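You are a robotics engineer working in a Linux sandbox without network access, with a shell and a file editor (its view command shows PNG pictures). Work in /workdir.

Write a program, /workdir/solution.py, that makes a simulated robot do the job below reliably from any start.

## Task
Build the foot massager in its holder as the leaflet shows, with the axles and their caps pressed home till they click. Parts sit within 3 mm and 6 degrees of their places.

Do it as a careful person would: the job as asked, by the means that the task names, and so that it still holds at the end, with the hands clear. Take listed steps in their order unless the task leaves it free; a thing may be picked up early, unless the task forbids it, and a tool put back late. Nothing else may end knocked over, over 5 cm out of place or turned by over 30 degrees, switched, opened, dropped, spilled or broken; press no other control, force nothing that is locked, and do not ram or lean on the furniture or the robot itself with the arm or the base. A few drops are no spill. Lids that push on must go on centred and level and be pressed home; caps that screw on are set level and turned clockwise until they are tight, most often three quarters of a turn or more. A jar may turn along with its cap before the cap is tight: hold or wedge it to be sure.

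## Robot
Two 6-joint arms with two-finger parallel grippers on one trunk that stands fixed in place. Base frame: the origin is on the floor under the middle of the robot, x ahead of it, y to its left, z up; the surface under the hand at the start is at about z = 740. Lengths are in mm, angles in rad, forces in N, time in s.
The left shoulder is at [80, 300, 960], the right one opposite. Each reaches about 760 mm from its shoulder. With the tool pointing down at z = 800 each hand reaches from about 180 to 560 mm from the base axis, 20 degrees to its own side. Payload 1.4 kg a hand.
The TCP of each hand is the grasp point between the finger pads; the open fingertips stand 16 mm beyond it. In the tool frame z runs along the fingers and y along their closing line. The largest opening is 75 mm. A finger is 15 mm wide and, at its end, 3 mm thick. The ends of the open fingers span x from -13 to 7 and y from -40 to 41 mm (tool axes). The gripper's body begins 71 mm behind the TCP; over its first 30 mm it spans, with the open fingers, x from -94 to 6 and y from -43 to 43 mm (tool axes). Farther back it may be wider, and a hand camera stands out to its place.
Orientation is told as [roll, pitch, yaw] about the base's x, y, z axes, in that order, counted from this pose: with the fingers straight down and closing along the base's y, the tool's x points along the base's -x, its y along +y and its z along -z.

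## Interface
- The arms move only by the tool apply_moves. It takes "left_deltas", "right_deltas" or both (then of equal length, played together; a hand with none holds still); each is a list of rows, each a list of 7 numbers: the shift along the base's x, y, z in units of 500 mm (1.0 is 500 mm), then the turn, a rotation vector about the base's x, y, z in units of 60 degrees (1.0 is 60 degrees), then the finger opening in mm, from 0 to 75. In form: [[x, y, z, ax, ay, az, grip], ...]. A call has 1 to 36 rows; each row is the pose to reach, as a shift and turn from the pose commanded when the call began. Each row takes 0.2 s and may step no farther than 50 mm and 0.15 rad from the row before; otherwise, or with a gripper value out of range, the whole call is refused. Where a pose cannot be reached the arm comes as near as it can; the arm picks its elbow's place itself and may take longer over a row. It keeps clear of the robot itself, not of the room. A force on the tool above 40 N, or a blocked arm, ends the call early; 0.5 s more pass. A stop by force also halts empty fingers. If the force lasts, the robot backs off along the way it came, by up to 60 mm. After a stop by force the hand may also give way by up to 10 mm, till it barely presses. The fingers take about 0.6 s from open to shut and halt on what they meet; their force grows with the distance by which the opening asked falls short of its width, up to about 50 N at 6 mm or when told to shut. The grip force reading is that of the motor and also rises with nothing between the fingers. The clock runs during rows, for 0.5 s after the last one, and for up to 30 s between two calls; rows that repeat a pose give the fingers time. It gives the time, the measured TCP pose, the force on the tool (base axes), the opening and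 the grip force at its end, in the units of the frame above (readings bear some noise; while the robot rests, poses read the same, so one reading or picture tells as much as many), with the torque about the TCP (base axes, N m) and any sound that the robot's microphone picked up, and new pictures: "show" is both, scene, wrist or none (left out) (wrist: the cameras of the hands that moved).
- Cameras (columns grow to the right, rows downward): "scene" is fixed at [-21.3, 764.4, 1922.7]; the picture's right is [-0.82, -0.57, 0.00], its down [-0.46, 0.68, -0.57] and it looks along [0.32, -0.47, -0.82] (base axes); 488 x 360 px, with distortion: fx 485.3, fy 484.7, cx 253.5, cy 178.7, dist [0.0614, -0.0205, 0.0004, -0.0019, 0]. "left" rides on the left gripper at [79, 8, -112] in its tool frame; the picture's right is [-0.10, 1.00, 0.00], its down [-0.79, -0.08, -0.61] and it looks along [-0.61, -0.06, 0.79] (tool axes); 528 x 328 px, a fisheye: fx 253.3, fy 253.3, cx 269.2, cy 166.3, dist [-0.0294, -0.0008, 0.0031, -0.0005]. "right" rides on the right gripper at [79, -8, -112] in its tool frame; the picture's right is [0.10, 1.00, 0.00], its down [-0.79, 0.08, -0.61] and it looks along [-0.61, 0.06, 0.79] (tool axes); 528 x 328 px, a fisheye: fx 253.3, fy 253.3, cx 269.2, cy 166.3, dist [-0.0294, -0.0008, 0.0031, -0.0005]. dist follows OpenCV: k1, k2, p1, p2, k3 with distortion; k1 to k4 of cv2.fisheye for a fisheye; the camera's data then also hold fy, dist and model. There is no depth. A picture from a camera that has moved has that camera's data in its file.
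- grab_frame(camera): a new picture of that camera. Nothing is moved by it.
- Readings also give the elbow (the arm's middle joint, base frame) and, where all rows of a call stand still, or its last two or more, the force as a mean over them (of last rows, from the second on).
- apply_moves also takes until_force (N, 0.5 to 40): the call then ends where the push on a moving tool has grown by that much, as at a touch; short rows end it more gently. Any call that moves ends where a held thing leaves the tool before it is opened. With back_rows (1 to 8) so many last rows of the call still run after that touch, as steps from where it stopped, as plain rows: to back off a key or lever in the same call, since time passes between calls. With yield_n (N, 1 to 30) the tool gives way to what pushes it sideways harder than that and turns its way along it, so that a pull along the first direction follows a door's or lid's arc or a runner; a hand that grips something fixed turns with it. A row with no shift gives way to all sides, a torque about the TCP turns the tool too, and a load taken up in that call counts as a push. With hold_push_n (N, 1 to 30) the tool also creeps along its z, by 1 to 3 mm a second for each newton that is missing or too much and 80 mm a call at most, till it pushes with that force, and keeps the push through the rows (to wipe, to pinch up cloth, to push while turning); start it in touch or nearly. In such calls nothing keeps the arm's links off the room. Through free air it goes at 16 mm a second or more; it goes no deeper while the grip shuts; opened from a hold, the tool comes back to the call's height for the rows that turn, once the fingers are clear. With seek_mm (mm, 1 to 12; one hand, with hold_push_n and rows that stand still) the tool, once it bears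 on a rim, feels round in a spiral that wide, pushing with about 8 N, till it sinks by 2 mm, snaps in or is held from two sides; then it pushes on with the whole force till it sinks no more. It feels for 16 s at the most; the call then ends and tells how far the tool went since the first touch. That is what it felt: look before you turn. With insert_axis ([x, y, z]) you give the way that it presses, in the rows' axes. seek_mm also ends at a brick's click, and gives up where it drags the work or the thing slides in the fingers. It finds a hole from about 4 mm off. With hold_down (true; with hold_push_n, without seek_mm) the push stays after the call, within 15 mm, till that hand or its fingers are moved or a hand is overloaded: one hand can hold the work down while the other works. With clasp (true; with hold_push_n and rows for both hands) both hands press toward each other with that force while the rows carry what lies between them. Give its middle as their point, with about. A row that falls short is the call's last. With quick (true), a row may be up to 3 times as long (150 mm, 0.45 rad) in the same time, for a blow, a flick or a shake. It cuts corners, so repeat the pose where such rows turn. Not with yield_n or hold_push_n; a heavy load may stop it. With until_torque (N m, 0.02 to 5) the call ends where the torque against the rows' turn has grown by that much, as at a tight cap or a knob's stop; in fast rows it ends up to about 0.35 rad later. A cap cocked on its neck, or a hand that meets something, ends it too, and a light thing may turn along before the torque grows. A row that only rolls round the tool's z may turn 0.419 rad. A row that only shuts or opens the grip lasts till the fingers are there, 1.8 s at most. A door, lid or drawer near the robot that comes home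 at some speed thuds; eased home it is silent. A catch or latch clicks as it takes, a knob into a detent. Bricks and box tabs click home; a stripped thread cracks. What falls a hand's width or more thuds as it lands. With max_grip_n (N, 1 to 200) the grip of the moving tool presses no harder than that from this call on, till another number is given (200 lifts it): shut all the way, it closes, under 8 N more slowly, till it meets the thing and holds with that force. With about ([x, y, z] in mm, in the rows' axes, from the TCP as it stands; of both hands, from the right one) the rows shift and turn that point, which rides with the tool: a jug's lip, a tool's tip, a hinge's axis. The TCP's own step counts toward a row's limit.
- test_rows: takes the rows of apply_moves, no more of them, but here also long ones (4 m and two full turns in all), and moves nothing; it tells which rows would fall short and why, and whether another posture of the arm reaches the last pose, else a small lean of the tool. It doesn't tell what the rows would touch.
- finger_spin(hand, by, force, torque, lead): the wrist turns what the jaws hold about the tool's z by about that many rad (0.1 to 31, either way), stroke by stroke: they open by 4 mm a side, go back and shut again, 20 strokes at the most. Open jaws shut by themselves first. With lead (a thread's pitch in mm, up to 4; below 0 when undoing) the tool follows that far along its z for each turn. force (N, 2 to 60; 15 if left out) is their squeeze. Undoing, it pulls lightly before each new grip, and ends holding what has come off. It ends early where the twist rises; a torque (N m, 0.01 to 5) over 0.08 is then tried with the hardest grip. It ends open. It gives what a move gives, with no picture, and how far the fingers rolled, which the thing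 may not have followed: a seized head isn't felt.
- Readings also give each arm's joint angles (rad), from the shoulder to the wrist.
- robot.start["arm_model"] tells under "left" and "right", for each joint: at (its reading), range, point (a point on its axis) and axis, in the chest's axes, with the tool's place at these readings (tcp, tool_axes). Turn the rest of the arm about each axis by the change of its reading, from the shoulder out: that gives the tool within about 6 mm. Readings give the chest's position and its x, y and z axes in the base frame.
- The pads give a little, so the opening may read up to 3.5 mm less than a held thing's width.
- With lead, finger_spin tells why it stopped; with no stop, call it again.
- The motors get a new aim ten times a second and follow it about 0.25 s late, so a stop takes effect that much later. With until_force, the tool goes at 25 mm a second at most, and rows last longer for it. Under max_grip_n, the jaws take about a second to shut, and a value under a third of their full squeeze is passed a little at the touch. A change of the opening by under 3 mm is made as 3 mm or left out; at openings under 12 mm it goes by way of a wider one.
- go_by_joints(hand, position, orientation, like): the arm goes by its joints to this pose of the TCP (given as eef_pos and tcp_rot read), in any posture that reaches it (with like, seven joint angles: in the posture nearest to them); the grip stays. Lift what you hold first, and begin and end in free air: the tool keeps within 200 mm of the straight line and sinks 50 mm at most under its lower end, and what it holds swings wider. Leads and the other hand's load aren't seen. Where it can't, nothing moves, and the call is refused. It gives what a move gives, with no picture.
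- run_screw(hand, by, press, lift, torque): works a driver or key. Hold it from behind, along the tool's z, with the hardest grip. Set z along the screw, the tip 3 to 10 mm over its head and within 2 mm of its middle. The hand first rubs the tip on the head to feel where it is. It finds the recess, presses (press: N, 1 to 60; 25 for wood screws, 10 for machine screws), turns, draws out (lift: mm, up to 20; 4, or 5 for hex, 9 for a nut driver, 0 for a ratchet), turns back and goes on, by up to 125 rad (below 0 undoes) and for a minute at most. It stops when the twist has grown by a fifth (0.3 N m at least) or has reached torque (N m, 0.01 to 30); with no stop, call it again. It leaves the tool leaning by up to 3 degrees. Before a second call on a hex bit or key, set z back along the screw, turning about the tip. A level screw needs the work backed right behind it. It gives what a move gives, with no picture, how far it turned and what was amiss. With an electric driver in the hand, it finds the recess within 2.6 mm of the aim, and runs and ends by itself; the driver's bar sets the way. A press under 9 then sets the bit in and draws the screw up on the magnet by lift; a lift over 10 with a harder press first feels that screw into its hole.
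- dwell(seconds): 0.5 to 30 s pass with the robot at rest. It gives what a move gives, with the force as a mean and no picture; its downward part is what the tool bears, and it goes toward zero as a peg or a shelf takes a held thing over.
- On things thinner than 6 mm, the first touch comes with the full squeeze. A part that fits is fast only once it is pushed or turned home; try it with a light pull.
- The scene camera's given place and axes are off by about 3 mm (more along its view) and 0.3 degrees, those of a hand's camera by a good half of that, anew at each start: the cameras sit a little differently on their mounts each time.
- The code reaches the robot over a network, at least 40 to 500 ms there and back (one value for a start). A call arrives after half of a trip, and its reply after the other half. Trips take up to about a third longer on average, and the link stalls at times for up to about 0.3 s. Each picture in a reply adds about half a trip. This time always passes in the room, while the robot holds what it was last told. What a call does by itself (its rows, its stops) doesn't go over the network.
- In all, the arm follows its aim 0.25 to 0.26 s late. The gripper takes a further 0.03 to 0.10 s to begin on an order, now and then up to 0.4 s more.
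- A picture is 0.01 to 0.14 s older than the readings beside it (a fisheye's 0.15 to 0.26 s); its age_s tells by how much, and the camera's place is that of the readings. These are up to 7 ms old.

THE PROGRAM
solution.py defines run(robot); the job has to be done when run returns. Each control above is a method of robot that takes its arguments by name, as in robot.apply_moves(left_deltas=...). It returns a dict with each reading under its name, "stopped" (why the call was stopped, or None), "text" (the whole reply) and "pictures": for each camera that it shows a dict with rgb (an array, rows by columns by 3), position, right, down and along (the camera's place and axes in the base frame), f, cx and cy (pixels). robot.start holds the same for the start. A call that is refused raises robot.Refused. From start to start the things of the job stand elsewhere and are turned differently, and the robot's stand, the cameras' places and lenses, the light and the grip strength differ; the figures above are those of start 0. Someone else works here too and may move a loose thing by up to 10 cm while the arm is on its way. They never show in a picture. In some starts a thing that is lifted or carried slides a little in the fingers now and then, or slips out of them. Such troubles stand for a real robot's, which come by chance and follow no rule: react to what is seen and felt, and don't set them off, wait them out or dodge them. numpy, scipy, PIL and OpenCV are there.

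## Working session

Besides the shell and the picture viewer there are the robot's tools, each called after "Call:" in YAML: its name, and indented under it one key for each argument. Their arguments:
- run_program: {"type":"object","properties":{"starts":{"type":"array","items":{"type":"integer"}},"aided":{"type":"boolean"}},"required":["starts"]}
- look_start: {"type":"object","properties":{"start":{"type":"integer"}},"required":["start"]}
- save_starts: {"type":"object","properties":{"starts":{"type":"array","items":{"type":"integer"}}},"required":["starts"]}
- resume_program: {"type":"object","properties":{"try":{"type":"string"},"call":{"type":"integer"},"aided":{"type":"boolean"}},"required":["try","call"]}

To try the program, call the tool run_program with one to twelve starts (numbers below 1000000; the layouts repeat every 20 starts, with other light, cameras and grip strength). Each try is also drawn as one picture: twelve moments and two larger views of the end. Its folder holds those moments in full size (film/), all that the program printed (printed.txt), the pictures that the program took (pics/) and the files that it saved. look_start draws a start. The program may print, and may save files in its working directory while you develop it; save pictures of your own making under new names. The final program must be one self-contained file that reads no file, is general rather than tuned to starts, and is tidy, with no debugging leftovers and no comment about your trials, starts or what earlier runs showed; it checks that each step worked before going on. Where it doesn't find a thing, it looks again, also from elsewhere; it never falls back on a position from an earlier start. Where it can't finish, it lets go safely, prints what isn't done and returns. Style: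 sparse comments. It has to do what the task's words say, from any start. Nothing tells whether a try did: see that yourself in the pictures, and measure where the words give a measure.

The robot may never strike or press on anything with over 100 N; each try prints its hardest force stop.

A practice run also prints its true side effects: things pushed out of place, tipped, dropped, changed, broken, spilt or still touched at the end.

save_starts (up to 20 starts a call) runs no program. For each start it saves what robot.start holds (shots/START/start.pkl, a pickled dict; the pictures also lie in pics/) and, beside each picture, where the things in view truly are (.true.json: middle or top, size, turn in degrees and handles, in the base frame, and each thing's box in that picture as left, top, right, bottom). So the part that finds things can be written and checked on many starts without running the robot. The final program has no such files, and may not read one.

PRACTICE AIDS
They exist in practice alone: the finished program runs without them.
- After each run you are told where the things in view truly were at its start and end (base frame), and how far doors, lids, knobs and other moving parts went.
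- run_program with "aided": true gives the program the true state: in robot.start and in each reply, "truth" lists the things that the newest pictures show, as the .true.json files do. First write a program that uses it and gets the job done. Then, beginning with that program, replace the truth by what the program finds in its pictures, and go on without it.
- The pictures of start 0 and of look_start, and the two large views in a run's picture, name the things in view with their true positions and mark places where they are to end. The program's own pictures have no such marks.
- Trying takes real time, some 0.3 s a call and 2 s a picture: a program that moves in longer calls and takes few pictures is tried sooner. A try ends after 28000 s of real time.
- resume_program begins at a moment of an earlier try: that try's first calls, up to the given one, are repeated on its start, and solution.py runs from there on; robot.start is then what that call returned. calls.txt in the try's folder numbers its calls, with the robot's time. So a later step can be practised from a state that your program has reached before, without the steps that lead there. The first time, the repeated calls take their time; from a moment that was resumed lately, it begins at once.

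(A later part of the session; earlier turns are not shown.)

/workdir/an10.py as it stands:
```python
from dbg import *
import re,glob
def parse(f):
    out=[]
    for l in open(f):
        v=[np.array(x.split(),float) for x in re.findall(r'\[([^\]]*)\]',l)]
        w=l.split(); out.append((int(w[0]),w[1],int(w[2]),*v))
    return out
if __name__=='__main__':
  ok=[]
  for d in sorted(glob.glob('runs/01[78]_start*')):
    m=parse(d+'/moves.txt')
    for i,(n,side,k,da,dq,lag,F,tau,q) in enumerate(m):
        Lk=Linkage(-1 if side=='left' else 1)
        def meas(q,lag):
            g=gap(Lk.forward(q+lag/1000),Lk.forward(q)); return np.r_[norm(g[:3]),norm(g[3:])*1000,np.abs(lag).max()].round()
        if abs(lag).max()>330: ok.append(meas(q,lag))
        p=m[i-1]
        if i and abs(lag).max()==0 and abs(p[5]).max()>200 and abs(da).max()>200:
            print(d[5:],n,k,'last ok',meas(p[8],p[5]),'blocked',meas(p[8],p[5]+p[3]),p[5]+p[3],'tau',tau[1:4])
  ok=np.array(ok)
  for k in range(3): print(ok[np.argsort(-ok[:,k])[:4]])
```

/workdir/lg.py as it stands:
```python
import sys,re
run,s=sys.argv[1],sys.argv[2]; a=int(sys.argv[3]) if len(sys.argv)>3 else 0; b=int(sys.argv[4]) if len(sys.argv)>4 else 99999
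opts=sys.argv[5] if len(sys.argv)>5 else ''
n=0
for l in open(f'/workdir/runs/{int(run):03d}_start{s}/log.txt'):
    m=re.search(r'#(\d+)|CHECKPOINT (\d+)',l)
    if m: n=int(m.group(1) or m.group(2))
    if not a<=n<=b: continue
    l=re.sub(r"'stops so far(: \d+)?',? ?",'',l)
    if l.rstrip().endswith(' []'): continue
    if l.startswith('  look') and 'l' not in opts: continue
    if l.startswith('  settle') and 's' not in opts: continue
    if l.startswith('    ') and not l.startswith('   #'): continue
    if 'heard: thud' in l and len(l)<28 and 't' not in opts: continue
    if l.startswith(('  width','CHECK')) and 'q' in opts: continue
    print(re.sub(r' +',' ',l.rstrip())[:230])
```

```bash
cd /workdir && cat src/80*.py
```

```text
# The leaflet's steps: what goes on the three axles, and how high above the base board.
STEPS = [((AXLE,) * 3, -AXLE_DEPTH), ((RIBBED, KNOBBED, RIBBED), 0), ((KNOBBED, RIBBED, KNOBBED), 42), ((RAIL,), 84),
         ((KNOBBED, RIBBED, KNOBBED), 98), ((RIBBED, KNOBBED, RIBBED), 140), ((END,), 182), ((CAP,) * 3, 201)]
OPENING = {"axle": 34, "roller": 58, "board": 70, "cap": 42}
PUSH = {AXLE: 42, CAP: 30}
HOVER, THREAD = 30.0, 18.0
TOWER = (75, 25, 8, 0, 242)
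DETOUR, AWKWARD = 2.5, 3.0


class Seat:
    """The place of one part in the massager."""

    def __init__(self, kind, slot, height):
        self.kind, self.slot, self.height, self.part, self.done = kind, slot, height, None, False
        self.local = pose([slot * PITCH, 0, BASE_TOP + height])
        self.entry = AXLE_DEPTH if kind is AXLE else AXLE_LENGTH - AXLE_DEPTH - height

    def __str__(self):
        return f"the {self.kind.name} at {self.height:.0f} mm over hole {self.slot + 2}"


def pinch(along, bottom, tilt):
    """A hold with the very fingertips, which stay above this height in the part's frame."""
    height = bottom + 5 * (abs(np.cos(np.radians(tilt))) + abs(np.sin(np.radians(tilt))))
    return pose([along, 0, height], tool(0, tilt)) @ pose([-2, 0, -11])


@functools.lru_cache(None)
def grips(kind):
    """Ways to hold a part, as tool poses in its frame, and what speaks against each."""
    tilts = [-30, -20, -10, 0, *range(10, 56, 5)]
    if kind is AXLE:
        found = [(pose([0, 0, height], tool(0, tilt)) @ pose([3, 0, -3]), 3 * (height > 110))
                 for tilt, height in grid((60, 66, 72), (78, 90, 105, 150, 190))]
    elif kind.family == "roller":
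        found = [(pose([0, 0, 27], tool(0, tilt)) @ pose([3, 0, -4]), tilt < 10) for tilt in tilts]
        found += [(pinch(0, 25, tilt), 1.5) for tilt in (-20, 0, 20, 30, 40, 45, 50, 55, 60)]
    else:
        found = [(pinch(along, 2, tilt), (tilt < 0) + 0.3 * (along < -50))
                 for tilt, along in grid(tilts, (0,) if kind is CAP else (-60, -23, 0, 23))]
    return tuple(map(np.array, zip(*found)))


# Far from the robot a board can only be fitted with the fingers nearly level, a hold that the table does not allow.
LEVEL_HOLDS = np.array([pinch(-40, 1, tilt) for tilt in (70, 77, 84)])


def turns(kind):
    """The turns about its own axis that leave a part as it is."""
    return standing(0, 0, np.radians(np.arange(0, 360, 180 if kind.family == "board" else 12)), 0)


def approach(kind, frames):
    """Where the hand waits before it takes a part and after it has let go."""
    if kind is AXLE:
        return shifted(frames, -45 * unit(frames[..., :3, 2] * [1, 1, 0]) + 10 * UP)
    return shifted(frames, {"roller": 55, "board": 45, "cap": 36}[kind.family] * UP)


def cheapest(cost, frames):
    best = np.arange(len(cost)), cost.argmin(1)
    return cost[best], frames[best]


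class Planner:
    """Rates the ways to take a part and to set it down; an infinite cost marks what cannot be done."""

    def __init__(self, rig):
        self.rig, self.whim = rig, 0.0

    def strain(self, arm, frames, opening, least, **options):
        """The cost of having the hand at each of these poses."""
        flat = frames.reshape(-1, 4, 4)
        cost = np.full(len(flat), np.inf)
        near = np.flatnonzero(arm.leeway(arm.backward(flat)) > -0.1) if len(flat) else []
        if len(near):
            q = arm.posture(flat[near])
            leeway = arm.leeway(q)
            good = (leeway > 0.05) & (norm(gap(arm.truly(q), flat[near]) * SELF_SPAN) < 1)
            if good.any():
                room = self.rig.clearance(arm, q[good], opening, alone=True, **options) - least
                tight = 3 * np.exp(-np.maximum(room, -6) / 4) + 6 * np.exp(-leeway[good] / 0.11)
                cost[near[good]] = np.where(room > -6, tight, np.inf)
        return (cost + self.whim * self.rig.draw.random(len(cost))).reshape(frames.shape[:-2])

    @staticmethod
    def weakness(arm, kind, frames, cost):
        """The cost with what it adds that the hand cannot press hard at a pose."""
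        good = np.isfinite(cost)
        if kind in PUSH and good.any():
            lack = np.maximum(PUSH[kind] - arm.might(arm.posture(frames[good])), 0)
            cost[good] += lack * (0.25 if kind is AXLE else 0.6)
        return cost

    def around(self, arm, kind, frame, holds, skip=(), built=False):
        """The cost and the tool pose of each way to take or leave a part at this frame, now or once all is built."""
        frames = frame @ turns(kind)[None] @ holds[:, None]
        cost, extra = np.zeros(frames.shape[:2]), [(self.rig.holder.frame, TOWER)] * built
        for way in (frames, approach(kind, frames), shifted(frames, (30 if kind is CAP else 50) * UP)):
            good = np.isfinite(cost)
            here = self.strain(arm, way[good], OPENING[kind.family], 3, skip=skip, extra=extra)
            cost[good] = np.maximum(cost[good], here)
        return cost, frames

    def at_table(self, arm, kind, frame, holds, **options):
        return cheapest(*self.around(arm, kind, frame, holds, **options))

    def at_seat(self, arm, seat, holds):
        """For each hold, the least cost of fitting a part, and the tool pose with the part at its seat."""
        kind = seat.kind
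        frames = self.rig.holder.frame @ seat.local @ turns(kind)[None] @ holds[:, None]
        cost = np.zeros(frames.shape[:2])
        for rise, least in ((seat.entry + HOVER, 6), (seat.entry, 4), (max(seat.entry - THREAD - 6, 0), 2)):
            good = np.isfinite(cost)
            here = self.strain(arm, shifted(frames[good], rise * UP), 2 * kind.block[1] + 12, least)
            cost[good] = np.maximum(cost[good], here)
        return cheapest(self.weakness(arm, kind, frames, cost), frames)

    def passing(self, arm, seat, holds):
        """For each hold, the cost of fitting a part after handing it to the other arm."""
        by_its_end = (np.abs(holds[:, 0, 3]) > 55) & (-np.sign(holds[:, 0, 3]) * holds[:, 0, 2] > 0.2)
        if seat.kind.family != "board":
            return np.full(len(holds), np.inf)
        return np.where(by_its_end, self.at_seat(self.rig.other(arm), seat, LEVEL_HOLDS)[0].min() + DETOUR, np.inf)

    def onward(self, seat):
        """For each arm and each of the grips, the cost of fitting a part without setting it down."""
        holds, against = grips(seat.kind)
        return {arm: np.minimum(self.at_seat(arm, seat, holds)[0], self.passing(arm, seat, holds)) + against
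                for arm in self.rig.arms}

    def spots(self, kind):
        """Free places on the table, the roomiest first."""
        things = [thing for thing in self.rig.map.things if thing.parent not in self.rig.arms]
        places = grid(np.arange(245, 561, 15), np.arange(-435, 436, 15), (TABLE + 10,))
        room = np.min([block_distance(carry(inverse(thing.frame), places), thing.kind.block) for thing in things], 0)
        balls, found = kind_balls(kind), []
        while room.max() > kind.block[1] + 16 and len(found) < (60 if kind.family == "board" else 20):
            place = places[room.argmax()]
            room[norm(places - place) < 65] = 0
            for yaw in np.radians(np.arange(0, 180, 30)) if kind.family == "board" else (0.0,):
                frame = standing(*place[:2], yaw)
                if all((block_distance(carry(inverse(thing.frame) @ frame, balls[:, :3]), thing.kind.block)
                        - balls[:, 3]).min() > 14 for thing in things):
                    found.append(frame)
        return found

    def relays(self, seat):
        """Places to leave a part for a second grip: the cost of each grip there, and of fitting it from there."""
        kind, onward = seat.kind, self.onward(seat)
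        for spot in self.spots(kind) if kind is not AXLE else ():
            there = {arm: self.at_table(arm, kind, spot, grips(kind)[0], built=True)[0] for arm in onward}
            yield spot, there, min((there[arm] + onward[arm]).min() for arm in onward) + DETOUR

    def fetch(self, parts, seat, now=True):
        """The best arm, part and tool pose to take it, to be fitted now or else only set aside."""
        kind, arms = seat.kind, self.rig.arms
        holds, against = grips(kind)
        starts = [(arm, part, *self.at_table(arm, kind, part.frame, holds, skip=[part])) for arm in arms for part in parts]

        def ways(onward):
            return [((cost + onward[arm]).min() + part.tries, arm, part, frames[(cost + onward[arm]).argmin()])
                    for arm, part, cost, frames in starts]

        options = ways(self.onward(seat)) if now else []
        if parts and min([option[0] for option in options], default=np.inf) > AWKWARD:
            for _, there, rest in self.relays(seat):
                options += ways({arm: there[arm] + against + rest for arm in arms})
        return self.choose(options, f"no {kind.name} is within reach")

    def deliver(self, arm, seat, now=True):
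        """What to do with the load: fit it, pass it to the other hand or leave it on the table; and the tool pose."""
        hold = inverse(arm.load.local)[None]
        cost, frames = self.at_seat(arm, seat, hold)
        options = [(cost[0], "fit", frames[0]), (self.passing(arm, seat, hold)[0], "pass", None)] * now
        if min([option[0] for option in options], default=np.inf) > AWKWARD:
            for spot, _, rest in self.relays(seat):
                cost, frames = self.at_table(arm, seat.kind, spot, hold)
                options.append((cost[0] + rest, "leave", frames[0]))
        return self.choose(options, f"the {seat.kind.name} can be neither fitted nor set down as it is held")

    def meeting(self, giver, seat):
        """The tool poses of the giver and the taker at which a board changes hands."""
        taker, kind, old = self.rig.other(giver), seat.kind, inverse(giver.load.local)
        new = turns(kind)[int(old[0, 3] < 0)] @ LEVEL_HOLDS[self.at_seat(taker, seat, LEVEL_HOLDS)[0].argmin()]
        places = self.rig.draw.uniform([250, -250, 880, 0, -0.6], [450, 250, 1080, 2 * np.pi, 0.6], (6000, 5))
        frames = pose(places[:, :3], turn(2, places[:, 3]) @ turn(1, places[:, 4]))
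        frames = frames[((frames @ new)[:, 1, 3] - (frames @ old)[:, 1, 3]) * giver.sign > 80]
        cost = sum(self.strain(arm, way, 70, 25, load=arm.load_balls()) for arm, hold in ((giver, old), (taker, new))
                   for way in (frames @ hold, approach(kind, frames @ hold)))
        return self.choose(zip(cost, frames @ old, frames @ new), f"the hands cannot meet to pass the {kind.name}")

    def take_over(self, part):
        """The tool pose and the free arm that are best for gripping a part that is already in the massager."""
        options = []
        for arm in (arm for arm in self.rig.arms if not arm.load):
            cost, frames = self.around(arm, part.kind, part.frame, grips(part.kind)[0], skip=[part])
            options += zip(*cheapest(self.weakness(arm, part.kind, frames, cost / 2), frames), itertools.repeat(arm))
        return self.choose(options, f"the {part.kind.name} cannot be gripped again")

    def effort(self, part, gone=(), built=False):
        """The least cost of taking a part, were some things gone or the massager built."""
        holds, against = grips(part.kind)
        return min((self.at_table(arm, part.kind, part.frame, holds, skip=[part, *gone], built=built)[0] + against).min()
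                   for arm in self.rig.arms)

    def stranded(self, part):
        """Whether a part had better be moved before the massager stands in the way."""
        later = self.effort(part, self.rig.map.of("axle"), built=True)
        return later > AWKWARD and later > self.effort(part) + 1

    def obstacle(self, part, others):
        """Another loose part that is in the way of this one, if any."""
        now = self.effort(part)
        near = [other for other in others if other is not part and norm(other.place - part.place) < 220]
        return next((other for other in near if now > AWKWARD + 1 and self.effort(part, [other]) < now - 2), None)

    @staticmethod
    def choose(options, complaint):
        cost, *choice = min(options, key=lambda option: option[0], default=[np.inf])
        if np.isinf(cost):
            raise Trouble(complaint)
        return choice
```

```bash
cd /workdir && cat src/90*.py
```

```text
# Slacks and spreads: three shifts in mm and three turns in rad.
ROUGH = np.array([2.5, 2.5, 2.5, 0.04, 0.04, 0.04])
FINE = np.array([0.8, 0.8, 3.0, 0.02, 0.02, 0.15])
PLUMB = np.array([1.3, 1.3, 2.0, 0.04, 0.04, 0.15])
BOARD = np.array([1, 1, 1, 1, 1, 0.1])
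SEATED = np.array([0.6, 0.6, 1.2, 0.006, 0.006, 0.005])
SLIDE = np.array([1.5, 0.2, 1.5, 0.01, 0.04, 0.01])
PATIENCE = 40


class Job(Rig):
    def __init__(self, robot):
        super().__init__(robot)
        self.plan, self.failures = Planner(self), 0
        self.steps = [[Seat(kind, k - len(kinds) // 2, height) for k, kind in enumerate(kinds)]
                      for kinds, height in STEPS]
        self.seats = [seat for step in self.steps for seat in step]

    @property
    def clicked(self):
        return "snap" in self.sounds or "click" in self.sounds

    def survey(self):
        for arm in self.arms:
            self.drive(arm, np.linspace(arm.angles, self.perch(arm, np.degrees(arm.angles[0])), 10))
        self.overview(0)
        for arm in self.arms:
            for waist, roll in ((30, 0), (25, 70), (-15, -70), (-30, 0)):
                self.drive(arm, np.linspace(arm.angles, self.perch(arm, waist, roll), 10), 40)
                self.look(arm)
        self.overview(1)
        self.scour(lambda: all(len(self.map.of(family)) >= count for family, count in STOCK.items()))
        if not self.map.of("holder"):
            raise Trouble("the holder is not to be seen")
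        self.holder = self.map.of("holder")[0]

    def overview(self, which):
        for arm in self.arms:
            self.park(arm, self.asides(arm)[which])
        self.look(self.scene)

    def scour(self, found):
        """Looks over the table, from above and then patch by patch, until found() holds."""
        for which in (0, 1):
            if not found():
                self.overview(which)
        for y, x in grid((-110, 110, -330, 330, -550, 550), (280, 540)):
            if found():
                return
            target, arm = np.array([x, y, TABLE]), self.arms[int(y < 0)]

            def worth(eyes):
                return 3 * unit(eyes - target)[:, 2] - np.abs(norm(eyes - target) - 330) / 100

            self.park(self.other(arm))
            if self.observe(arm, target[None], worth):
                self.look(arm)

    def loose(self, kind=None):
        """The free parts of a kind, or else all that lie on the table."""
        return [part for part in self.map.things if part.parent in (None, *self.map.of("stand"))
                and (part.kind is kind if kind else part.kind.family in ("roller", "board", "cap"))]

    def make_way(self, arm, postures):
        other = self.other(arm)
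        if not self.apart(other, other.angles, [arm.balls(q, 75) for q in postures]):
            self.park(other)

    def go(self, arm, frame, *later):
        postures = arm.posture(np.array([frame, *later]))
        self.make_way(arm, postures)
        self.travel(arm, postures[0])

    def sight(self, arm, part, kind):
        self.map.loosen(part, [1, 1, 0, 0, 0, 0.02])
        self.look(arm)
        if part not in self.map.things or part.gainsaid or part.kind is not kind:
            raise Missing(f"the {kind.name} is not where it was")

    def take(self, arm, part, goal):
        kind, local, giver = part.kind, inverse(part.frame) @ goal, self.other(arm)
        arm.grip = OPENING[kind.family]
        part.tries += 1
        if part is giver.load:
            self.drive(arm, self.route(arm, arm.posture(approach(kind, goal))))
        else:
            self.go(arm, approach(kind, goal), goal)
        self.sight(arm, part, kind)
        if np.isinf(self.plan.strain(arm, (part.frame @ local)[None], arm.grip, 0, skip=[part])[0]):
            raise Trouble(f"something is in the way of the {kind.name}")
        self.glide(arm, part.frame @ local)
        self.sight(arm, part, kind)
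        self.settle(arm, part.frame @ local, np.zeros(3), ROUGH)
        self.grip(arm, 0)
        if not arm.holds(kind):
            self.grip(arm, OPENING[kind.family])
            self.glide(arm, approach(kind, arm.frame))
            raise Missing(f"the {kind.name} is not between the fingers")
        self.map.hand_over(part, arm)
        arm.load, part.tries = part, 0
        self.map.loosen(part, np.r_[0.7, 2, 0.7, np.array([0.03, 0.02, 0.03]) * (kind is not CAP)])
        if part is giver.load:
            giver.load = None
            self.let_go(giver, kind)
        self.measure(arm)

    def fetch(self, parts, seat, now=True):
        arm, part, goal = self.plan.fetch(parts, seat, now)
        stand = part.parent
        self.take(arm, part, goal)
        self.lift(arm, 52)
        if stand in self.map.things:
            self.map.loosen(stand, [4, 4, 0, 0, 0, 0.05])
        return arm

    def supply(self, seat):
        """Gets a part for the seat into a hand."""
        self.look(self.scene)
        self.scour(lambda: self.loose(seat.kind))
        if len(self.loose(seat.kind)) == 1:
            obstacle = self.plan.obstacle(self.loose(seat.kind)[0], self.loose())
            if obstacle:
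                self.set_aside(obstacle)
        return self.fetch(self.loose(seat.kind), seat)

    def seat_for(self, part):
        return [seat for seat in self.seats if seat.kind is part.kind][-1]

    def set_aside(self, part):
        self.put_down(self.fetch([part], self.seat_for(part), now=False))

    def put_down(self, arm):
        self.leave(arm, self.plan.deliver(arm, self.seat_for(arm.load), now=False)[1])

    def hand_on(self, arm, seat):
        give, take = self.plan.meeting(arm, seat)
        local = inverse(give @ arm.load.local) @ take
        self.go(arm, give)
        self.ease(arm)
        self.check(arm, [arm])
        self.take(self.other(arm), arm.load, arm.load.frame @ local)

    def lift(self, arm, height):
        lifted = shifted(arm.frame, height * UP)
        for _ in range(3):
            if lifted[2, 3] - arm.frame[2, 3] > 6:
                self.glide(arm, lifted, 10)

    def check(self, arm, eyes):
        """Finds the load anew in the fingers, where it may have slid."""
        part = arm.load
        if arm.holds(part.kind):
            modes = lever(part.local[:3, 3]).T * np.repeat([1, part.kind is not CAP], 3)[:, None]
            self.map.loosen(part, SLIDE[:, None] * modes)
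            slips = np.vstack([SLIDE[:, None] * modes / 2, 0.07 * modes[4], 7 * arm.frame[2, :3] @ modes[:3]])
            self.map.fit(self.measure(*eyes), [part], [(part, slips)])
        if not arm.holds(part.kind):
            raise Trouble(f"the {part.kind.name} has slipped out")

    def let_go(self, arm, kind):
        self.grip(arm, 2 * kind.block[1] + 16)
        self.glide(arm, approach(kind, arm.frame))

    def leave(self, arm, goal):
        part = arm.load
        spot = goal @ part.local
        self.go(arm, shifted(goal, 45 * UP), goal)
        self.check(arm, [arm])
        self.glide(arm, shifted(spot, 6 * UP) @ inverse(part.local))
        self.settle(arm, shifted(spot, -1 * UP) @ inverse(part.local), np.zeros(3), ROUGH)
        self.map.put(part, None, standing(*part.place[:2], heading(part.frame)), [3, 3, 0.15, 0.002, 0.002, 0.05])
        arm.load = None
        self.let_go(arm, part.kind)
        self.look(arm)

    def framework(self):
        """The seats of the axles and boards that stand in the holder."""
        return [seat for seat in self.seats if seat.part and seat.part.parent is self.holder]

    def sway(self):
        """Allows for the axles to lean: they do so at a touch and stay so, and each board ties them closer."""
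        seats, modes = self.framework(), np.zeros((len(self.map.doubt), 3))
        for seat in seats:
            rise = seat.height + AXLE_DEPTH
            modes[seat.part.index, :2] = lever(rise * UP)[:, 3:5]
            if seat.kind is AXLE:
                modes[seat.part.index[3], 2] = seat.slot
                self.map.loosen(seat.part, np.array([0, 0, 0, 0.012, 0.012, 0]) / 4 ** max(len(seats) - 3, 0))
            else:
                modes[seat.part.index[4:], 1:] = np.diag([0, -rise / PITCH])
        self.map.doubt += 0.008 ** 2 * modes @ modes.T

    def enter(self, seat):
        """Enters the part in the map at its seat; rollers and caps go with their axle."""
        if seat.kind.family in ("roller", "cap"):
            axle = self.steps[0][seat.slot + 1]
            self.map.put(seat.part, axle.part, inverse(axle.local) @ seat.local, SEATED)
        else:
            self.map.put(seat.part, self.holder, seat.local, SEATED)

    def release(self, arm, seat):
        arm.load = None
        self.enter(seat)
        self.let_go(arm, seat.kind)

    def offset(self, seat):
        """How far the top of a fitted part is off its place, in the holder's axes."""
        return carry(inverse(self.holder.frame @ seat.local) @ seat.part.frame, seat.kind.height * UP) - seat.kind.height * UP

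    def mouth(self, seat, plumb=False):
        """Where the underside of the part first meets what it fits on or in; with plumb, were all upright."""
        local = seat.local @ pose(seat.entry * UP)
        if seat.kind is CAP and not plumb:
            board = self.steps[-2][0]
            local[:2, 3] = carry(board.part.local @ inverse(board.local), local[:3, 3])[:2]
        elif seat.kind is not AXLE and not plumb:
            offsets = np.array([self.offset(axle) for axle in self.steps[0]])
            if seat.kind.family == "board":
                local = bump(local, np.r_[offsets.mean(0), 0, 0, (offsets[2, 1] - offsets[0, 1]) / 2 / PITCH])
            else:
                local = shifted(local, offsets[seat.slot + 1])
        return self.holder.frame @ local

    def aligned(self, arm, seat, rise, plumb=False):
        """The tool pose that holds the load on the axis of its seat, this far above the mouth."""
        mouth = self.mouth(seat, plumb)
        yaw = heading(inverse(mouth) @ arm.load.frame)
        if seat.kind.family == "board":
            yaw = np.pi * round(yaw / np.pi)
        return mouth @ standing(0, 0, yaw, rise) @ inverse(arm.load.local)

    def depth(self, arm, seat):
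        return -carry(inverse(self.mouth(seat)), arm.load.place)[2]

    def watch(self, arm, target, postures):
        """Brings the other camera to where it sees the target from the side."""
        other = self.other(arm)
        sight = unit((target - (arm.truly(postures[0]) @ arm.camera)[:3, 3]) * [1, 1, 0])

        def worth(eyes):
            way = unit(target - eyes)
            return -np.abs(norm(target - eyes) - 190) / 100 - 2 * np.abs(way @ sight) - 2 * np.abs(way[:, 2] + 0.4)

        avoid = [arm.balls(q, 50) for q in postures]
        if not other.load and self.observe(other, target + grid((0,), (0,), (-30, 40)), worth, avoid):
            return [arm, other]
        self.make_way(arm, postures)
        return [arm]

    def swing(self, arm, seat, rise):
        """The posture from which the shoulder alone, which keeps to its arc, lowers the load into the mouth."""
        q = arm.posture(self.aligned(arm, seat, 0))
        rate = lever(arm.load.place - arm.frame[:3, 3]) @ arm.jacobian(q) @ SHOULDER
        return q + SHOULDER * rise / rate[2], rate

    def line_up(self, arm, seat, eyes, scatter):
        """Holds the load just over the mouth."""
        self.sway()
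        self.check(arm, eyes)
        self.drive(arm, np.linspace(arm.angles, self.swing(arm, seat, 11)[0], 8)[1:], 8)
        self.ease(arm)
        aside = np.r_[self.draw.normal(size=2), 0] * scatter
        slack = FINE * BOARD ** (seat.kind.family == "board")
        for _ in range(4):
            self.measure(*eyes)
            q, rate = self.swing(arm, seat, 7)
            if self.settle(arm, shifted(arm.truly(q), aside), arm.load.local[:3, 3], slack, rate) < 3:
                break

    def dip(self, arm, seat, depth):
        """Lowers the load by the shoulder alone, to this depth or until something holds it up."""
        start, first, rate = arm.q, self.depth(arm, seat), self.swing(arm, seat, 0)[1][2]
        aim, reached = start + SHOULDER * arm.drag(start), first
        for goal in np.minimum([max(first + 3, 5), depth, depth, depth, depth], depth):
            give = (start - arm.q)[1] * rate - (reached - first)
            if reached > depth - 1 or give > (3.5 if reached < 4 else 7):
                break
            aim = aim + SHOULDER * (reached - goal) / rate
            self.send(arm, arm.spaced(np.array([arm.aim, aim]), 4))
            reached = self.depth(arm, seat)
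            if arm.force[2] > 4.5:
                break

    def true_up(self, arm, seat):
        """Draws the axles upright by the load that sits on them."""
        local = arm.load.local
        point = carry(local, inverse(local)[2, 3] * UP)
        slack = PLUMB * BOARD ** (seat.kind.family == "board")
        with contextlib.suppress(Trouble):
            if self.settle(arm, self.aligned(arm, seat, -self.depth(arm, seat), plumb=True), point, slack):
                tied = seat.kind.family == "board" or len(self.framework()) > 3
                for other in self.framework():
                    if tied or other.slot == seat.slot:
                        self.enter(other)
                self.sway()

    def press(self, arm, seat):
        """Pushes the load straight down, harder and harder, till it clicks."""
        start, most = arm.q.copy(), min(arm.might(arm.q[None])[0], PUSH[seat.kind])
        with contextlib.suppress(Trouble):
            for force in np.linspace(8, most, int((most - 8) / 3.5) + 2):
                if self.clicked or arm.force[2] > 33 or force > 20 and self.depth(arm, seat) < 7:
                    break
                self.send(arm, arm.spaced(np.array([arm.aim, arm.pushing(start, force)]), 10), rest=2)
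        with contextlib.suppress(Trouble):
            self.send(arm, arm.spaced(np.array([arm.aim, (arm.q + start) / 2]), 15))
        return self.clicked

    def thread(self, arm, seat, eyes):
        """Rollers and boards slide home by themselves once they are well on the axles."""
        self.dip(arm, seat, max(THREAD, self.depth(arm, seat) + 10))
        if self.depth(arm, seat) > 7:
            seat.part, seat.done = arm.load, True
            self.true_up(arm, seat)

    def plant(self, arm, seat, eyes):
        """An axle that has gone in but has not clicked stays in: pulling it would lift the base board."""
        if not seat.done:
            self.dip(arm, seat, 4.5)
            seat.done = self.press(arm, seat)
        else:
            self.true_up(arm, seat)
        if seat.done or self.depth(arm, seat) > 6:
            seat.part = arm.load

    def cap(self, arm, seat, eyes):
        """A cap is pressed with the axles upright, and they are left so."""
        if not seat.part:
            self.dip(arm, seat, 5.5)
            self.measure(*eyes)
            if self.depth(arm, seat) < 3.5:
                return
        seat.part = arm.load
        with contextlib.suppress(Trouble):
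            if not seat.done:
                self.true_up(arm, seat)
                self.dip(arm, seat, 8)
                self.press(arm, seat)
                self.sway()
                self.check(arm, eyes)
            if seat.done or self.clicked or self.depth(arm, seat) > 5:
                self.true_up(arm, seat)
            else:
                seat.part = None
        seat.done |= self.clicked

    def attach(self, arm, seat, eyes):
        {AXLE: self.plant, CAP: self.cap}.get(seat.kind, self.thread)(arm, seat, eyes)

    def fit(self, arm, seat, goal):
        postures = arm.posture(shifted(goal, (seat.entry + np.array([HOVER, -min(THREAD, seat.entry)]))[:, None] * UP))
        postures = np.vstack([postures, arm.pushing(postures[1], PUSH.get(seat.kind, 0) * np.array([[0.5], [1]]))])
        self.make_way(arm, postures[:1])
        self.travel(arm, postures[0])
        eyes = self.watch(arm, self.mouth(seat)[:3, 3], postures)
        for attempt in range(4):
            self.line_up(arm, seat, eyes, attempt * 0.4)
            self.sounds = ""
            self.attach(arm, seat, eyes)
            if seat.part:
                return self.release(arm, seat)
            self.glide(arm, self.aligned(arm, seat, 12), 8)
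        raise Trouble(f"{seat} does not go on")

    def redo(self, seat):
        """Grips a part that is already in the massager, to set it right."""
        part = seat.part
        goal, arm = self.plan.take_over(part)
        postures = arm.pushing(arm.posture(goal), PUSH.get(seat.kind, 0) * np.array([[0], [0.5], [1]]))
        self.make_way(arm, postures)
        self.sway()
        try:
            self.take(arm, part, goal)
        except Missing:
            if part.tries > 1 and not seat.done:
                self.map.remove(part)
                seat.part = None
            raise
        try:
            self.attach(arm, seat, self.watch(arm, part.place, postures))
        finally:
            if seat.part:
                self.release(arm, seat)

    def crooked(self, seats, limit):
        """The seat, if any, whose part leans off its place by more than the limit."""
        worst = max(seats, key=lambda seat: norm(self.offset(seat)[:2]))
        return worst if norm(self.offset(worst)[:2]) > limit else None

    def recover(self):
        for arm in self.arms:
            if arm.load and not arm.holds(arm.load.kind):
                self.map.remove(arm.load)
                arm.load = None
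            with contextlib.suppress(Trouble):
                if not arm.load and arm.grip == 0:
                    self.grip(arm, min(arm.width + 16, 75))
                if arm.frame[2, 3] < TABLE + 290:
                    self.lift(arm, 40)

    def advance(self, seat):
        """Takes the next step toward filling the seat."""
        if seat.part:
            return self.redo(seat)
        arm = next((arm for arm in self.arms if arm.load), None) or self.supply(seat)
        if arm.load.kind is not seat.kind:
            return self.put_down(arm)
        action, goal = self.plan.deliver(arm, seat)
        if action == "fit":
            self.fit(arm, seat, goal)
        elif action == "pass":
            self.hand_on(arm, seat)
        else:
            self.leave(arm, goal)

    def attempt(self, step, *arguments):
        try:
            step(*arguments)
            return True
        except Trouble as trouble:
            self.failures += 1
            if self.failures > PATIENCE:
                raise
            print(f"Trying again: {trouble}.")
            self.recover()
            return False

    def straighten(self, seats, limit):
        for _ in seats:
            if self.crooked(seats, limit):
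                self.attempt(self.redo, self.crooked(seats, limit))

    def mount(self, seat):
        self.plan.whim = 0.0
        for _ in range(12):
            if not seat.done and not self.attempt(self.advance, seat):
                self.plan.whim += 0.7
                if seat.kind is RAIL and any(arm.load for arm in self.arms):
                    self.straighten(self.steps[0], 1.5)
        if not seat.done:
            raise Trouble(f"{seat} could not be fitted")

    def clear_up(self):
        """Moves the parts that the massager would cut off."""
        for _ in range(6):
            arm = next((arm for arm in self.arms if arm.load), None)
            part = arm or next(filter(self.plan.stranded, self.loose()), None)
            if not part:
                return
            self.attempt(self.put_down if arm else self.set_aside, part)

    def inspect(self, step):
        """Looks at the parts of a step from the front, for any that has stuck on the way down."""
        middle = carry(self.holder.frame, (BASE_TOP + max(step[0].height, 0) + step[0].kind.height / 2) * UP)
        front = self.holder.frame[:3, 1] * -np.sign(self.holder.frame[0, 1])
        targets = middle + grid((0,), (-65, 65), (-20, 30))

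        def worth(eyes):
            way = unit(eyes - middle)
            return -np.abs(norm(eyes - middle) - 220) / 100 + 3 * way @ front - 2 * np.abs(way[:, 2] - 0.3)

        arm = self.arms[int(middle[1] < 0)]
        self.park(self.other(arm))
        if self.observe(arm, targets, worth):
            self.sway()
            view, = self.measure(arm)
            for seat in step:
                if seat.kind not in PUSH and seat.part.support < 0.25 and self.map.vacant(view, seat.part):
                    self.map.fit([view], astray=[(seat.part, np.array([1, 1, seat.entry / 2, 0.01, 0.03, 0.01]))])
                    seat.done = self.offset(seat)[2] < 4

    def build(self):
        if not self.holder:
            self.survey()
            self.clear_up()
        for step in self.steps:
            for _ in range(3):
                if not all(seat.done for seat in step):
                    for seat in step[::-1]:
                        self.mount(seat)
                    self.attempt(self.inspect, step)
        for _ in range(2):
            if self.crooked(self.steps[-1], 2.0):
                self.attempt(self.redo, self.crooked(self.steps[-1], 2.0))
                self.attempt(self.inspect, self.steps[-1])

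    def withdraw(self):
        """Sets down what a hand still holds and takes both hands out of the way."""
        for arm in self.arms:
            for _ in range(2):
                with contextlib.suppress(Trouble):
                    self.recover() if arm.load and not arm.holds(arm.load.kind) else None
                    if arm.load:
                        self.put_down(arm)
        for arm in self.arms * 2:
            with contextlib.suppress(Trouble):
                self.park(arm)


def run(robot):
    job = Job(robot)
    try:
        job.build()
    except Trouble as trouble:
        print(f"Giving up: {trouble}.")
    job.withdraw()
    undone = [str(seat) for seat in job.seats if not seat.done]
    print("Not fitted: " + "; ".join(undone) + "." if undone else "The massager is built.")
```

```bash
cd /workdir && ls runs | tail -12 && python3 lg.py 26 24 0 110 lst | grep -v "registered \(left\|right\)" | cut -c1-220 | tail -70
```

```text
023_start2
024_start2
025_start20
025_start26
025_start27
025_start29
026_start24
026_start28
026_start30
026_start31
026_start32
026_start33
 look #5 scene moved [0. 0. 0.] 0.00deg sup 0.1s
 MAP #5 23
 look #7 left moved [ 0.5 -10.4 3.5] 3.55deg sup 99990009099999950997997 0.5s
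 look #9 left moved [-1.3 2.2 -1.2] 0.61deg sup 909500069999599995 0.4s
 look #11 left moved [-1.8 0.6 -1.6] 1.01deg sup 09900000095090500908994 0.5s
 look #13 left moved [ 0.9 1.5 -0.4] 0.39deg sup 00000990090992 0.3s
 look #15 right moved [ 0.7 -12.4 -0.3] 3.58deg sup 999999999999959997009 0.5s
 look #17 right moved [ 2.2 1.6 -0.3] 0.76deg sup 9099999999999999999595 0.6s
 look #19 right moved [ 6.7 3.2 -1.4] 1.25deg sup 99099909688919089099009 0.6s
 look #21 right moved [ 1.4 2.8 -0.5] 0.92deg sup 900934999080909909004 0.4s
 look #23 scene moved [-0. -0.3 0.3] 0.03deg sup 98098899999999688398004 0.4s
SURVEY #23 {'holder': 1, 'stand': 1, 'board': 2, 'roller': 12, 'cap': 3, 'axle': 3, 'leaflet': 1} 6
CHECKPOINT 23 clock 59.4 wall 47 cpu 10
ASIDE cap [ 510. -144. 740.]
PLAN #23 the cap at 201 mm over hole 3 right [ 510. -144. 740.] [ 0.57 -0. -0.82]
 look #25 right moved [6.1 4.3 0.8] 0.73deg sup 8900977879999054 0.3s
 look #27 right moved [ 0.2 -1. 0.2] 0.26deg sup 9900965709798005 0.3s
 settle #29 2 2 calls [ 4.6 2.3 2.3 0.2 -1.5 2. ] -> [-0.3 -0.6 -0.4 -0.2 -0.4 0.1]
 look #31 right moved [-0.4 1. -0.8] 0.21deg sup 9900954708998014 load [ 6.5 0.3 18.3] [-32.3 0.2 -47. ] 0.89 0.4s
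 width 20.7 in hand [ 6.5 0.3 18.33] [-0.57 0. -0.82] 0.89
RELAY leave [380. 75. 740.]
 look #34 right moved [ 0.5 -2.2 -1.7] 0.64deg sup 98906999083 load [ 6.6 0.4 18.2] [-32.3 0.2 -47. ] 0.98 0.4s
 settle #36 1 1 calls [ 2.4 1. -4.1 0.3 -0.5 0.3] -> [ 0.9 -0.2 -0.8 0.1 0.1 0.3]
 look #39 right moved [-2.3 1. -0.8] 0.14deg sup 98906999393 0.3s
CHECKPOINT 39 clock 99.7 wall 88 cpu 19
 look #40 scene moved [ 0.1 -0.2 0.1] 0.02deg sup 07096790957990607498004 0.3s
PLAN #40 the axle at -14 mm over hole 3 right [ 508. -449. 748.] [ 0.74 0.44 -0.5 ]
 look #42 right moved [ 3.9 -1.9 -0.9] 0.54deg sup 830999726400645925051 0.4s
 look #44 right moved [ 0.7 -1.7 1.6] 0.39deg sup 80099870550075936062 0.3s
 settle #44 0 0 calls [ 0.8 0.7 0.6 -0.4 -0.3 0.4] -> [ 0.8 0.7 0.6 -0.4 -0.3 0.4]
 look #46 right moved [-0.2 0.5 -0.1] 0.18deg sup 80093980540045946062 load [87.2 -0.1 55.5] [-50. 0.4 -27.4] 0.38 0.4s
 width 8.8 in hand [87.22 -0.07 55.49] [-0.88 0.01 -0.48] 0.38
 registered thing [ 2.8 -0.1 4. ] [-2.1 -3.3 -1.6]
 look #52 right moved [ 1.1 -0.9 1.8] 0.82deg sup 4989959456877909403 load [81.6 -0.1 50.2] [-49.7 0.3 -27.9] 0.87 0.8s
 look #52 left moved [-1. -2.9 -3.2] 0.31deg sup 4009899594568775909403 0.8s
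 look #56 right moved [-0.9 0.9 -0.3] 0.28deg sup 9989979266879909403 load [81.4 -0.1 49.7] [-49.8 0.3 -27.6] 0.83 0.7s
 look #56 left moved [-0.4 -0.5 -0.3] 0.09deg sup 9009899792668795909403 0.7s
 settle #58 2 2 calls [ 5.5 1.2 -2.5 0.5 -0.7 0. ] -> [ 0.3 -0.7 -1.7 -0. 0.1 0.2]
 dipped #59 [0.7 0.2 2.2] [0.7 0.2] F [-2.2 -2.7 4.7]
 pressed #64 False [42] [ 0.6 0.9 -1.3] [0.6 0.9] 0.1 F [-0.2 -0.5 1.5]
 registered thing [-4.8 0.5 9.7] [ -0. -11.2 0.1]
 look #67 right moved [ 0.9 0.6 -0.4] 0.27deg sup 5979968265878909403 load [78.2 -0.2 43.1] [-51.6 0.5 -24.2] 0.76 0.7s
 look #67 left moved [-0.4 -0.3 -0.2] 0.08deg sup 5009799682658785909403 0.7s
 look #71 right moved [ 0. -0.7 -0.2] 0.15deg sup 6949979156779909003 load [74.9 -0.2 41.2] [-51.6 0.5 -24.2] 0.43 0.6s
 look #71 left moved [-0.4 -0.2 -0.4] 0.08deg sup 6109499791567795909003 0.7s
 settle #85 13 14 calls [ 5.1 -0. -1.9 -0.4 -1.1 0. ] -> [ 4.6 0.2 -1.3 0.6 -0.7 -0.7]
 look #87 right moved [-0. -0.3 0.2] 0.17deg sup 7949959056779909003 load [68. -0.1 38.8] [-51.2 0.4 -25. ] 0.41 0.6s
 look #87 left moved [-0.4 -0.2 -0.2] 0.07deg sup 7009499590567795909003 0.7s
 settle #101 13 14 calls [ 3.9 0.9 -8.6 1.1 0.1 0. ] -> [ 3.2 1.2 -8.2 1.1 -0.2 0.3]
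 look #103 right moved [ 0.2 -0.2 0.3] 0.12deg sup 7959969065779909003 load [69.1 -0.1 39. ] [-51.4 0.5 -24.7] 0.52 0.8s
 look #103 left moved [-0.3 -0.2 -0.1] 0.07deg sup 7109599690657795909003 0.8s
```

```bash
cd /workdir && cat lg.py mv.py snaps.py off.py; python3 snaps.py 26 | cut -c1-200 | head -70
```

```text
import sys,re
run,s=sys.argv[1],sys.argv[2]; a=int(sys.argv[3]) if len(sys.argv)>3 else 0; b=int(sys.argv[4]) if len(sys.argv)>4 else 99999
opts=sys.argv[5] if len(sys.argv)>5 else ''
n=0
for l in open(f'/workdir/runs/{int(run):03d}_start{s}/log.txt'):
    m=re.search(r'#(\d+)|CHECKPOINT (\d+)',l)
    if m: n=int(m.group(1) or m.group(2))
    if not a<=n<=b: continue
    l=re.sub(r"'stops so far(: \d+)?',? ?",'',l)
    if l.rstrip().endswith(' []'): continue
    if l.startswith('  look') and 'l' not in opts: continue
    if l.startswith('  settle') and 's' not in opts: continue
    if l.startswith('    ') and not l.startswith('   #'): continue
    if 'heard: thud' in l and len(l)<28 and 't' not in opts: continue
    if l.startswith(('  width','CHECK')) and 'q' in opts: continue
    print(re.sub(r' +',' ',l.rstrip())[:230])
import sys
from an10 import *
m=parse(f'runs/{int(sys.argv[1]):03d}_start{sys.argv[2]}/moves.txt')
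for n,side,k,da,dq,lag,F,tau,q in m:
    if int(sys.argv[3])<=n<=int(sys.argv[4]):
        Lk=Linkage(-1 if side=='left' else 1); f=Lk.forward(q)
        print(n,side[0],k,'dq',dq.round().astype(int),'lag',lag.astype(int),'dTCP',(Lk.jacobian(q)@dq/1000)[:3].round(1),'F',F)
import sys,re,glob
from an10 import *
for d in sorted(sum([glob.glob('runs/%03d_start*'%int(r)) for r in sys.argv[1:]],[])):
    try: m={r[0]:r for r in parse(d+'/moves.txt')}
    except Exception as e: continue
    out=[];snap=None
    for l in open(d+'/log.txt'):
        g=re.match(r"\s+#(\d+) .*snap",l)
        if g: snap=int(g.group(1))
        g=re.match(r"\s+pressed #(\d+) (\w+)",l)
        if g:
            n=int(g.group(1)); k=snap if g.group(2)=='True' else n-1
            if k in m: out.append('%s%s:%.0f'%('' if g.group(2)=='True' else 'x',m[k][1][0],m[k][6][2])+('(%.0f)'%m[k-1][6][2] if k-1 in m else ''))
    print(d,' '.join(out[:16]))
# offline access to a run: pictures by call number, checkpoints
from dbg import *
import glob,re,os
KINDS = dict(RIBBED=RIBBED, KNOBBED=KNOBBED, END=END, RAIL=RAIL, CAP=CAP, AXLE=AXLE, HOLDER=HOLDER, STAND=STAND, LEAFLET=LEAFLET)
def restore(path, robot=None):
    root, table, n = pickle.load(open(path, 'rb'))
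    objs = {k: object.__new__(getattr(L,c)) for k, (c, _) in table.items()}
    def dec(e): return KINDS[e[1]] if e[0] == 'kind' else robot if e[0] == 'robot' else objs[e[1]] if e[0] == 'obj' else [dec(v) for v in e[1]] if e[0] == 'list' else e[1]
    for k, (c, v) in table.items(): vars(objs[k]).update({a: dec(b) for a, b in v.items()})
    job=dec(root)
    if hasattr(job,'work'):
        job.holder=job.work.parent; job.failures=0; job.seats=[s for st in job.steps for s in st]
        for t in job.map.things:
            t.tries=0
            if t.parent is job.work: t.parent=job.holder
    return job
class Run:
    def __init__(s,run,start):
        s.dir=f'/workdir/runs/{int(run):03d}_start{start}'
        grabs=[int(l.split()[0]) for l in open(s.dir+'/calls.txt') if 'grab_frame' in l]
        pics=sorted([f for f in glob.glob(s.dir+'/pics/*.png') if '/000_' not in f],key=lambda f:int(os.path.basename(f).split('_')[0]))
        s.pics=dict(zip(grabs[-len(pics):],pics)); s.states=sorted(int(f[-8:-4]) for f in glob.glob(s.dir+'/state*.pkl'))
        from an10 import parse
        s.moves=parse(s.dir+'/moves.txt')
    def cam(s,n): return s.pics[n].split('_')[-1][:-4]
    def pic(s,n):
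        p=json.load(open(s.pics[n][:-3]+'json')); p['rgb']=cv2.imread(s.pics[n])[...,::-1].copy(); return p
    def job(s,n): return restore(s.dir+'/state%04d.pkl'%max(k for k in s.states if k<=n))
    def pose_arms(s,job,n):
        for arm in job.arms:
            m=[m for m in s.moves if m[1]==arm.side and m[0]<=n]
            if m:
                arm.aim=m[-1][8]+m[-1][5]/1000; arm.lag=m[-1][5]/1000; arm.reckon(arm.forward(m[-1][8]),m[-1][8])
    def view(s,job,n):
        p=s.pic(n); c=s.cam(n)
        if c=='scene': return View(p,job.scene,np.eye(4))
        arm=job.arms[c=='right']; reading=camera_frame(p)@inverse(arm.camera); q=arm.backward(reading)
        arm.aim=q+getattr(arm,'lag',0); arm.wobble*=0; arm.reckon(reading,q)
        job.map.fade(arm.index[-6:],0); job.map.loosen(arm,np.r_[0*FAULT_SPREAD,WOBBLE])
        return View(p,arm,arm.camera)
runs/026_start24 xr:13(11) xr:17(16) xr:16(13) xr:15(11) xr:16(14) xr:16(13) xr:16(15) xr:17(12)
runs/026_start28 l:20(19) l:21(21) l:22(20) l:12(10) l:12(9) r:11(9)
runs/026_start30 r:19(16) r:20(17) r:17(17) r:10(8) r:11(8) r:11(9)
runs/026_start31 l:17(16) l:19(17) xl:17(14) l:19(18) l:12(9) l:11(10) l:13(10)
runs/026_start32 r:20(17) xr:17(14) xr:16(12) xr:16(14) xr:16(15) r:22(21) r:21(19) r:13(10) r:14(9) r:13(9)
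runs/026_start33 r:18(18) r:15(14) r:24(21) r:13(8) r:12(10) r:12(8)
```

```bash
cd /workdir && for s in 24 28 30 31 32 33; do echo == $s; python3 lg.py 26 $s 0 330 q | grep -A1 -E "dipped|pressed" | grep -E "dipped|pressed" | head -16 | cut -c1-110 | paste - - | head -8; done
```

```text
== 24
 dipped #59 [0.7 0.2 2.2] [0.7 0.2] F [-2.2 -2.7 4.7]	 pressed #64 False [42] [ 0.6 0.9 -1.3] [0.6 0.9] 0.1 F [-0.2 -0.5 1.5]
 dipped #134 [ 1.1 0.1 12.9] [1.1 0.1] F [-4.5 -3.6 8.4]	 pressed #139 False [42] [ 0.2 -0.5 13.8] [ 0.2 -0.5] 2.4 F [0. 1.8 2.2]
 dipped #209 [-0.5 0.3 14.3] [-0.5 0.3] F [-4.3 -3.1 9.6]	 pressed #214 False [42] [-1.4 -1. 15.1] [-1.4 -1. ] 3.0 F [-1.3 0.8 1.8]
== 28
 dipped #57 [ 0.2 0.4 -2. ] [0.2 0.4] F [-3.6 1.4 5.5]	 pressed #65 True [40] [ -1.9 2.8 -10.3] [-1.9 2.8] 0.8 F [ 0.6 -4.1 1.1]
 dipped #99 [-0.2 0.1 -3.4] [-0.2 0.1] F [-2.2 1.6 5.9]	 pressed #107 True [42] [ -2. 3. -12.5] [-2. 3.] 0.9 F [ 0.8 -5.6 2.3]
 dipped #142 [ 0.9 -0.1 -3.5] [ 0.9 -0.1] F [-0.9 1.5 4.2]	 pressed #150 True [42] [ -0. 1.3 -13.2] [-0. 1.3] 0.8 F [-0.1 -1.9 -0.8]
 dipped #180 [ 0.7 -0.4 -17.6] [1.1 0.6] F [-2.2 0.3 -0.8]	 dipped #217 [ -0.7 0.5 -19.6] [2.3 3.4] F [-2.4 1.1 -2. ]
 dipped #257 [ 0. 0.2 -17.3] [0.3 1.4] F [-3.9 1.4 0.6]	 dipped #289 [ -0.8 0.3 -17.3] [-1. 0.8] F [-2.9 0.7 -0.6]
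 dipped #327 [ -0.2 0.4 -17.8] [1.2 1.8] F [-3.3 -4.1 -1.3]	
== 30
 dipped #65 [ 1.3 0.6 -3.6] [1.3 0.6] F [-4.3 1. 3.3]	 pressed #72 True [42] [ -0.5 0.8 -13.3] [-0.5 0.8] 0.7 F [-3. 0.9 -0.7]
 dipped #95 [ 0.6 -0.2 -1.2] [ 0.6 -0.2] F [-5.9 -1.4 6.7]	 pressed #103 True [42] [ -1.8 0.5 -12.1] [-1.8 0.5] 0.6 F [-3.6 1.3 -1.2]
 dipped #128 [-0.3 1.1 -4. ] [-0.3 1.1] F [-3.8 0.8 3.9]	 pressed #135 True [42] [ -0.1 0.2 -13.1] [-0.1 0.2] 0.9 F [ 0. 1.1 -0.4]
 dipped #164 [ 0.8 -0.1 -17.6] [-1.5 0. ] F [-3. -1.2 -0.4]	 dipped #201 [ 0.6 -0.2 -17.4] [-0.3 0.3] F [-2.1 -0.1 0.5]
 dipped #231 [ -0.4 0.3 -17.7] [1. 2.8] F [-3.6 -0.6 -1.1]	 dipped #271 [ 1.6 0.2 -17.9] [ 2.6 -0.1] F [-2.6 -0.8 -0.2]
 dipped #301 [ 0.7 -0.4 -20. ] [ 0.8 -0.7] F [-4.2 -0.6 -1.4]	
== 31
 dipped #66 [ 0.1 0.2 -2.2] [0.1 0.2] F [-2.8 0.3 5.3]	 pressed #73 True [42] [ 0.6 0.4 -13.6] [0.6 0.4] 0.4 F [ 1.8 0. -0.2]
 dipped #101 [-0.1 0.5 -3.1] [-0.1 0.5] F [-2.5 1.7 5.1]	 pressed #108 True [42] [ -1.4 0.8 -12.5] [-1.4 0.8] 0.9 F [ 1.2 -0.9 0.6]
 dipped #142 [ 2.3 0.4 -1.9] [2.3 0.4] F [-2.4 3.4 5.6]	 pressed #147 False [42] [ 3.3 2.7 -2.4] [3.3 2.7] 1.2 F [-1.1 0.7 -0.3]
 dipped #171 [ 0.4 0.3 -4. ] [0.4 0.3] F [-1.9 2.5 4.5]	 pressed #178 True [42] [ -0.8 0.7 -13.6] [-0.8 0.7] 0.9 F [ 2.7 -7.8 1.9]
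 dipped #206 [ -0.3 0. -18.6] [ 0.3 -0.3] F [-2.7 0.6 1.2]	 dipped #233 [ -0.5 0.2 -18.6] [-0.4 -0.6] F [-3.4 -0.3 -0.1]
 dipped #260 [ 1. 0.2 -18. ] [2.8 3.9] F [-3. 1.4 -0.4]	 dipped #297 [ 0.1 0.2 -17.2] [ 1.1 -0.6] F [-2.1 -0.2 0.2]
 dipped #327 [ -0.4 -0.8 -19.4] [-1.7 -1.6] F [-4.4 0.3 -1.1]	
== 32
 dipped #50 [ 0.1 1.4 -3.5] [0.1 1.4] F [-1.7 -2.3 2. ]	 pressed #57 True [34] [ 1.7 1.7 -13.8] [1.7 1.7] 0.6 F [ 1. 0.3 -1.3]
 dipped #80 [ 1.7 -2.1 5.7] [ 1.7 -2.1] F [-4.9 -0.2 6. ]	 pressed #85 False [36] [ 2.2 -2.8 6.4] [ 2.2 -2.8] 1.1 F [ 0.4 -1.2 2.2]
 dipped #96 [-0.8 0.3 1.8] [-0.8 0.3] F [-5.4 -1.2 5.6]	 pressed #101 False [36] [-1. -0.1 -1.8] [-1. -0.1] 0.6 F [-2.3 -0.6 0.2]
 dipped #163 [0.4 1.3 0. ] [0.4 1.3] F [-2.8 -1. 6.1]	 pressed #168 False [36] [ 0.1 1.1 -0.2] [0.1 1.1] 0.9 F [ 1.4 -0.5 1.3]
 dipped #234 [-1.2 0.8 -1.6] [-1.2 0.8] F [-4.4 -0.7 4.6]	 pressed #239 False [36] [-0.8 0.5 -1.3] [-0.8 0.5] 0.6 F [-1.7 0.1 1.1]
 dipped #277 [-0.6 3.3 -7.1] [-0.6 3.3] F [-1.2 -0.1 0.4]	 pressed #285 True [36] [ -2.4 3. -14.8] [-2.4 3. ] 0.7 F [-1.9 1.1 -0.1]
 dipped #317 [-0.4 0.4 -3.7] [-0.4 0.4] F [-6.3 -0.4 3.9]	 pressed #324 True [40] [ -0.2 0.2 -13.1] [-0.2 0.2] 0.3 F [ 1. -0.3 -1.1]
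== 33
 dipped #46 [-0.7 -0.1 -0.5] [-0.7 -0.1] F [-2.9 -1.4 5. ]	 pressed #53 True [42] [ 0.9 0.1 -9.9] [0.9 0.1] 0.8 F [-0.7 -1.1 -0.1]
 dipped #84 [-0.3 0.3 -4.3] [-0.3 0.3] F [-4.3 2. 3.4]	 pressed #90 True [42] [ -1.7 -0.2 -13.9] [-1.7 -0.2] 1.1 F [ 0.3 0.6 -0.7]
 dipped #124 [-0.2 0.3 -3.5] [-0.2 0.3] F [-3.7 0.8 4.5]	 pressed #132 True [42] [ -0.6 0.6 -13.8] [-0.6 0.6] 1.3 F [-2.4 0.9 -0.9]
 dipped #160 [ -0.7 -0.5 -19.9] [-0.9 -0.2] F [-3.3 0.4 -0.2]	 dipped #194 [ -0.4 0.5 -20.2] [0.3 1.5] F [-2.7 -0.2 -1.1]
 dipped #227 [ -1. -0.3 -21.3] [ 1.4 -2.1] F [-2.5 -0.4 0.2]	 dipped #260 [ -0.7 0.1 -22.2] [-0.6 0.6] F [-3.1 -1.7 -0.7]
 dipped #299 [ 0. -0.3 -19.1] [1.3 1. ] F [-3.1 0.4 0.1]	 dipped #324 [ 0.2 -0.1 -17.4] [0.6 0.8] F [-1.8 0.1 0.2]
```

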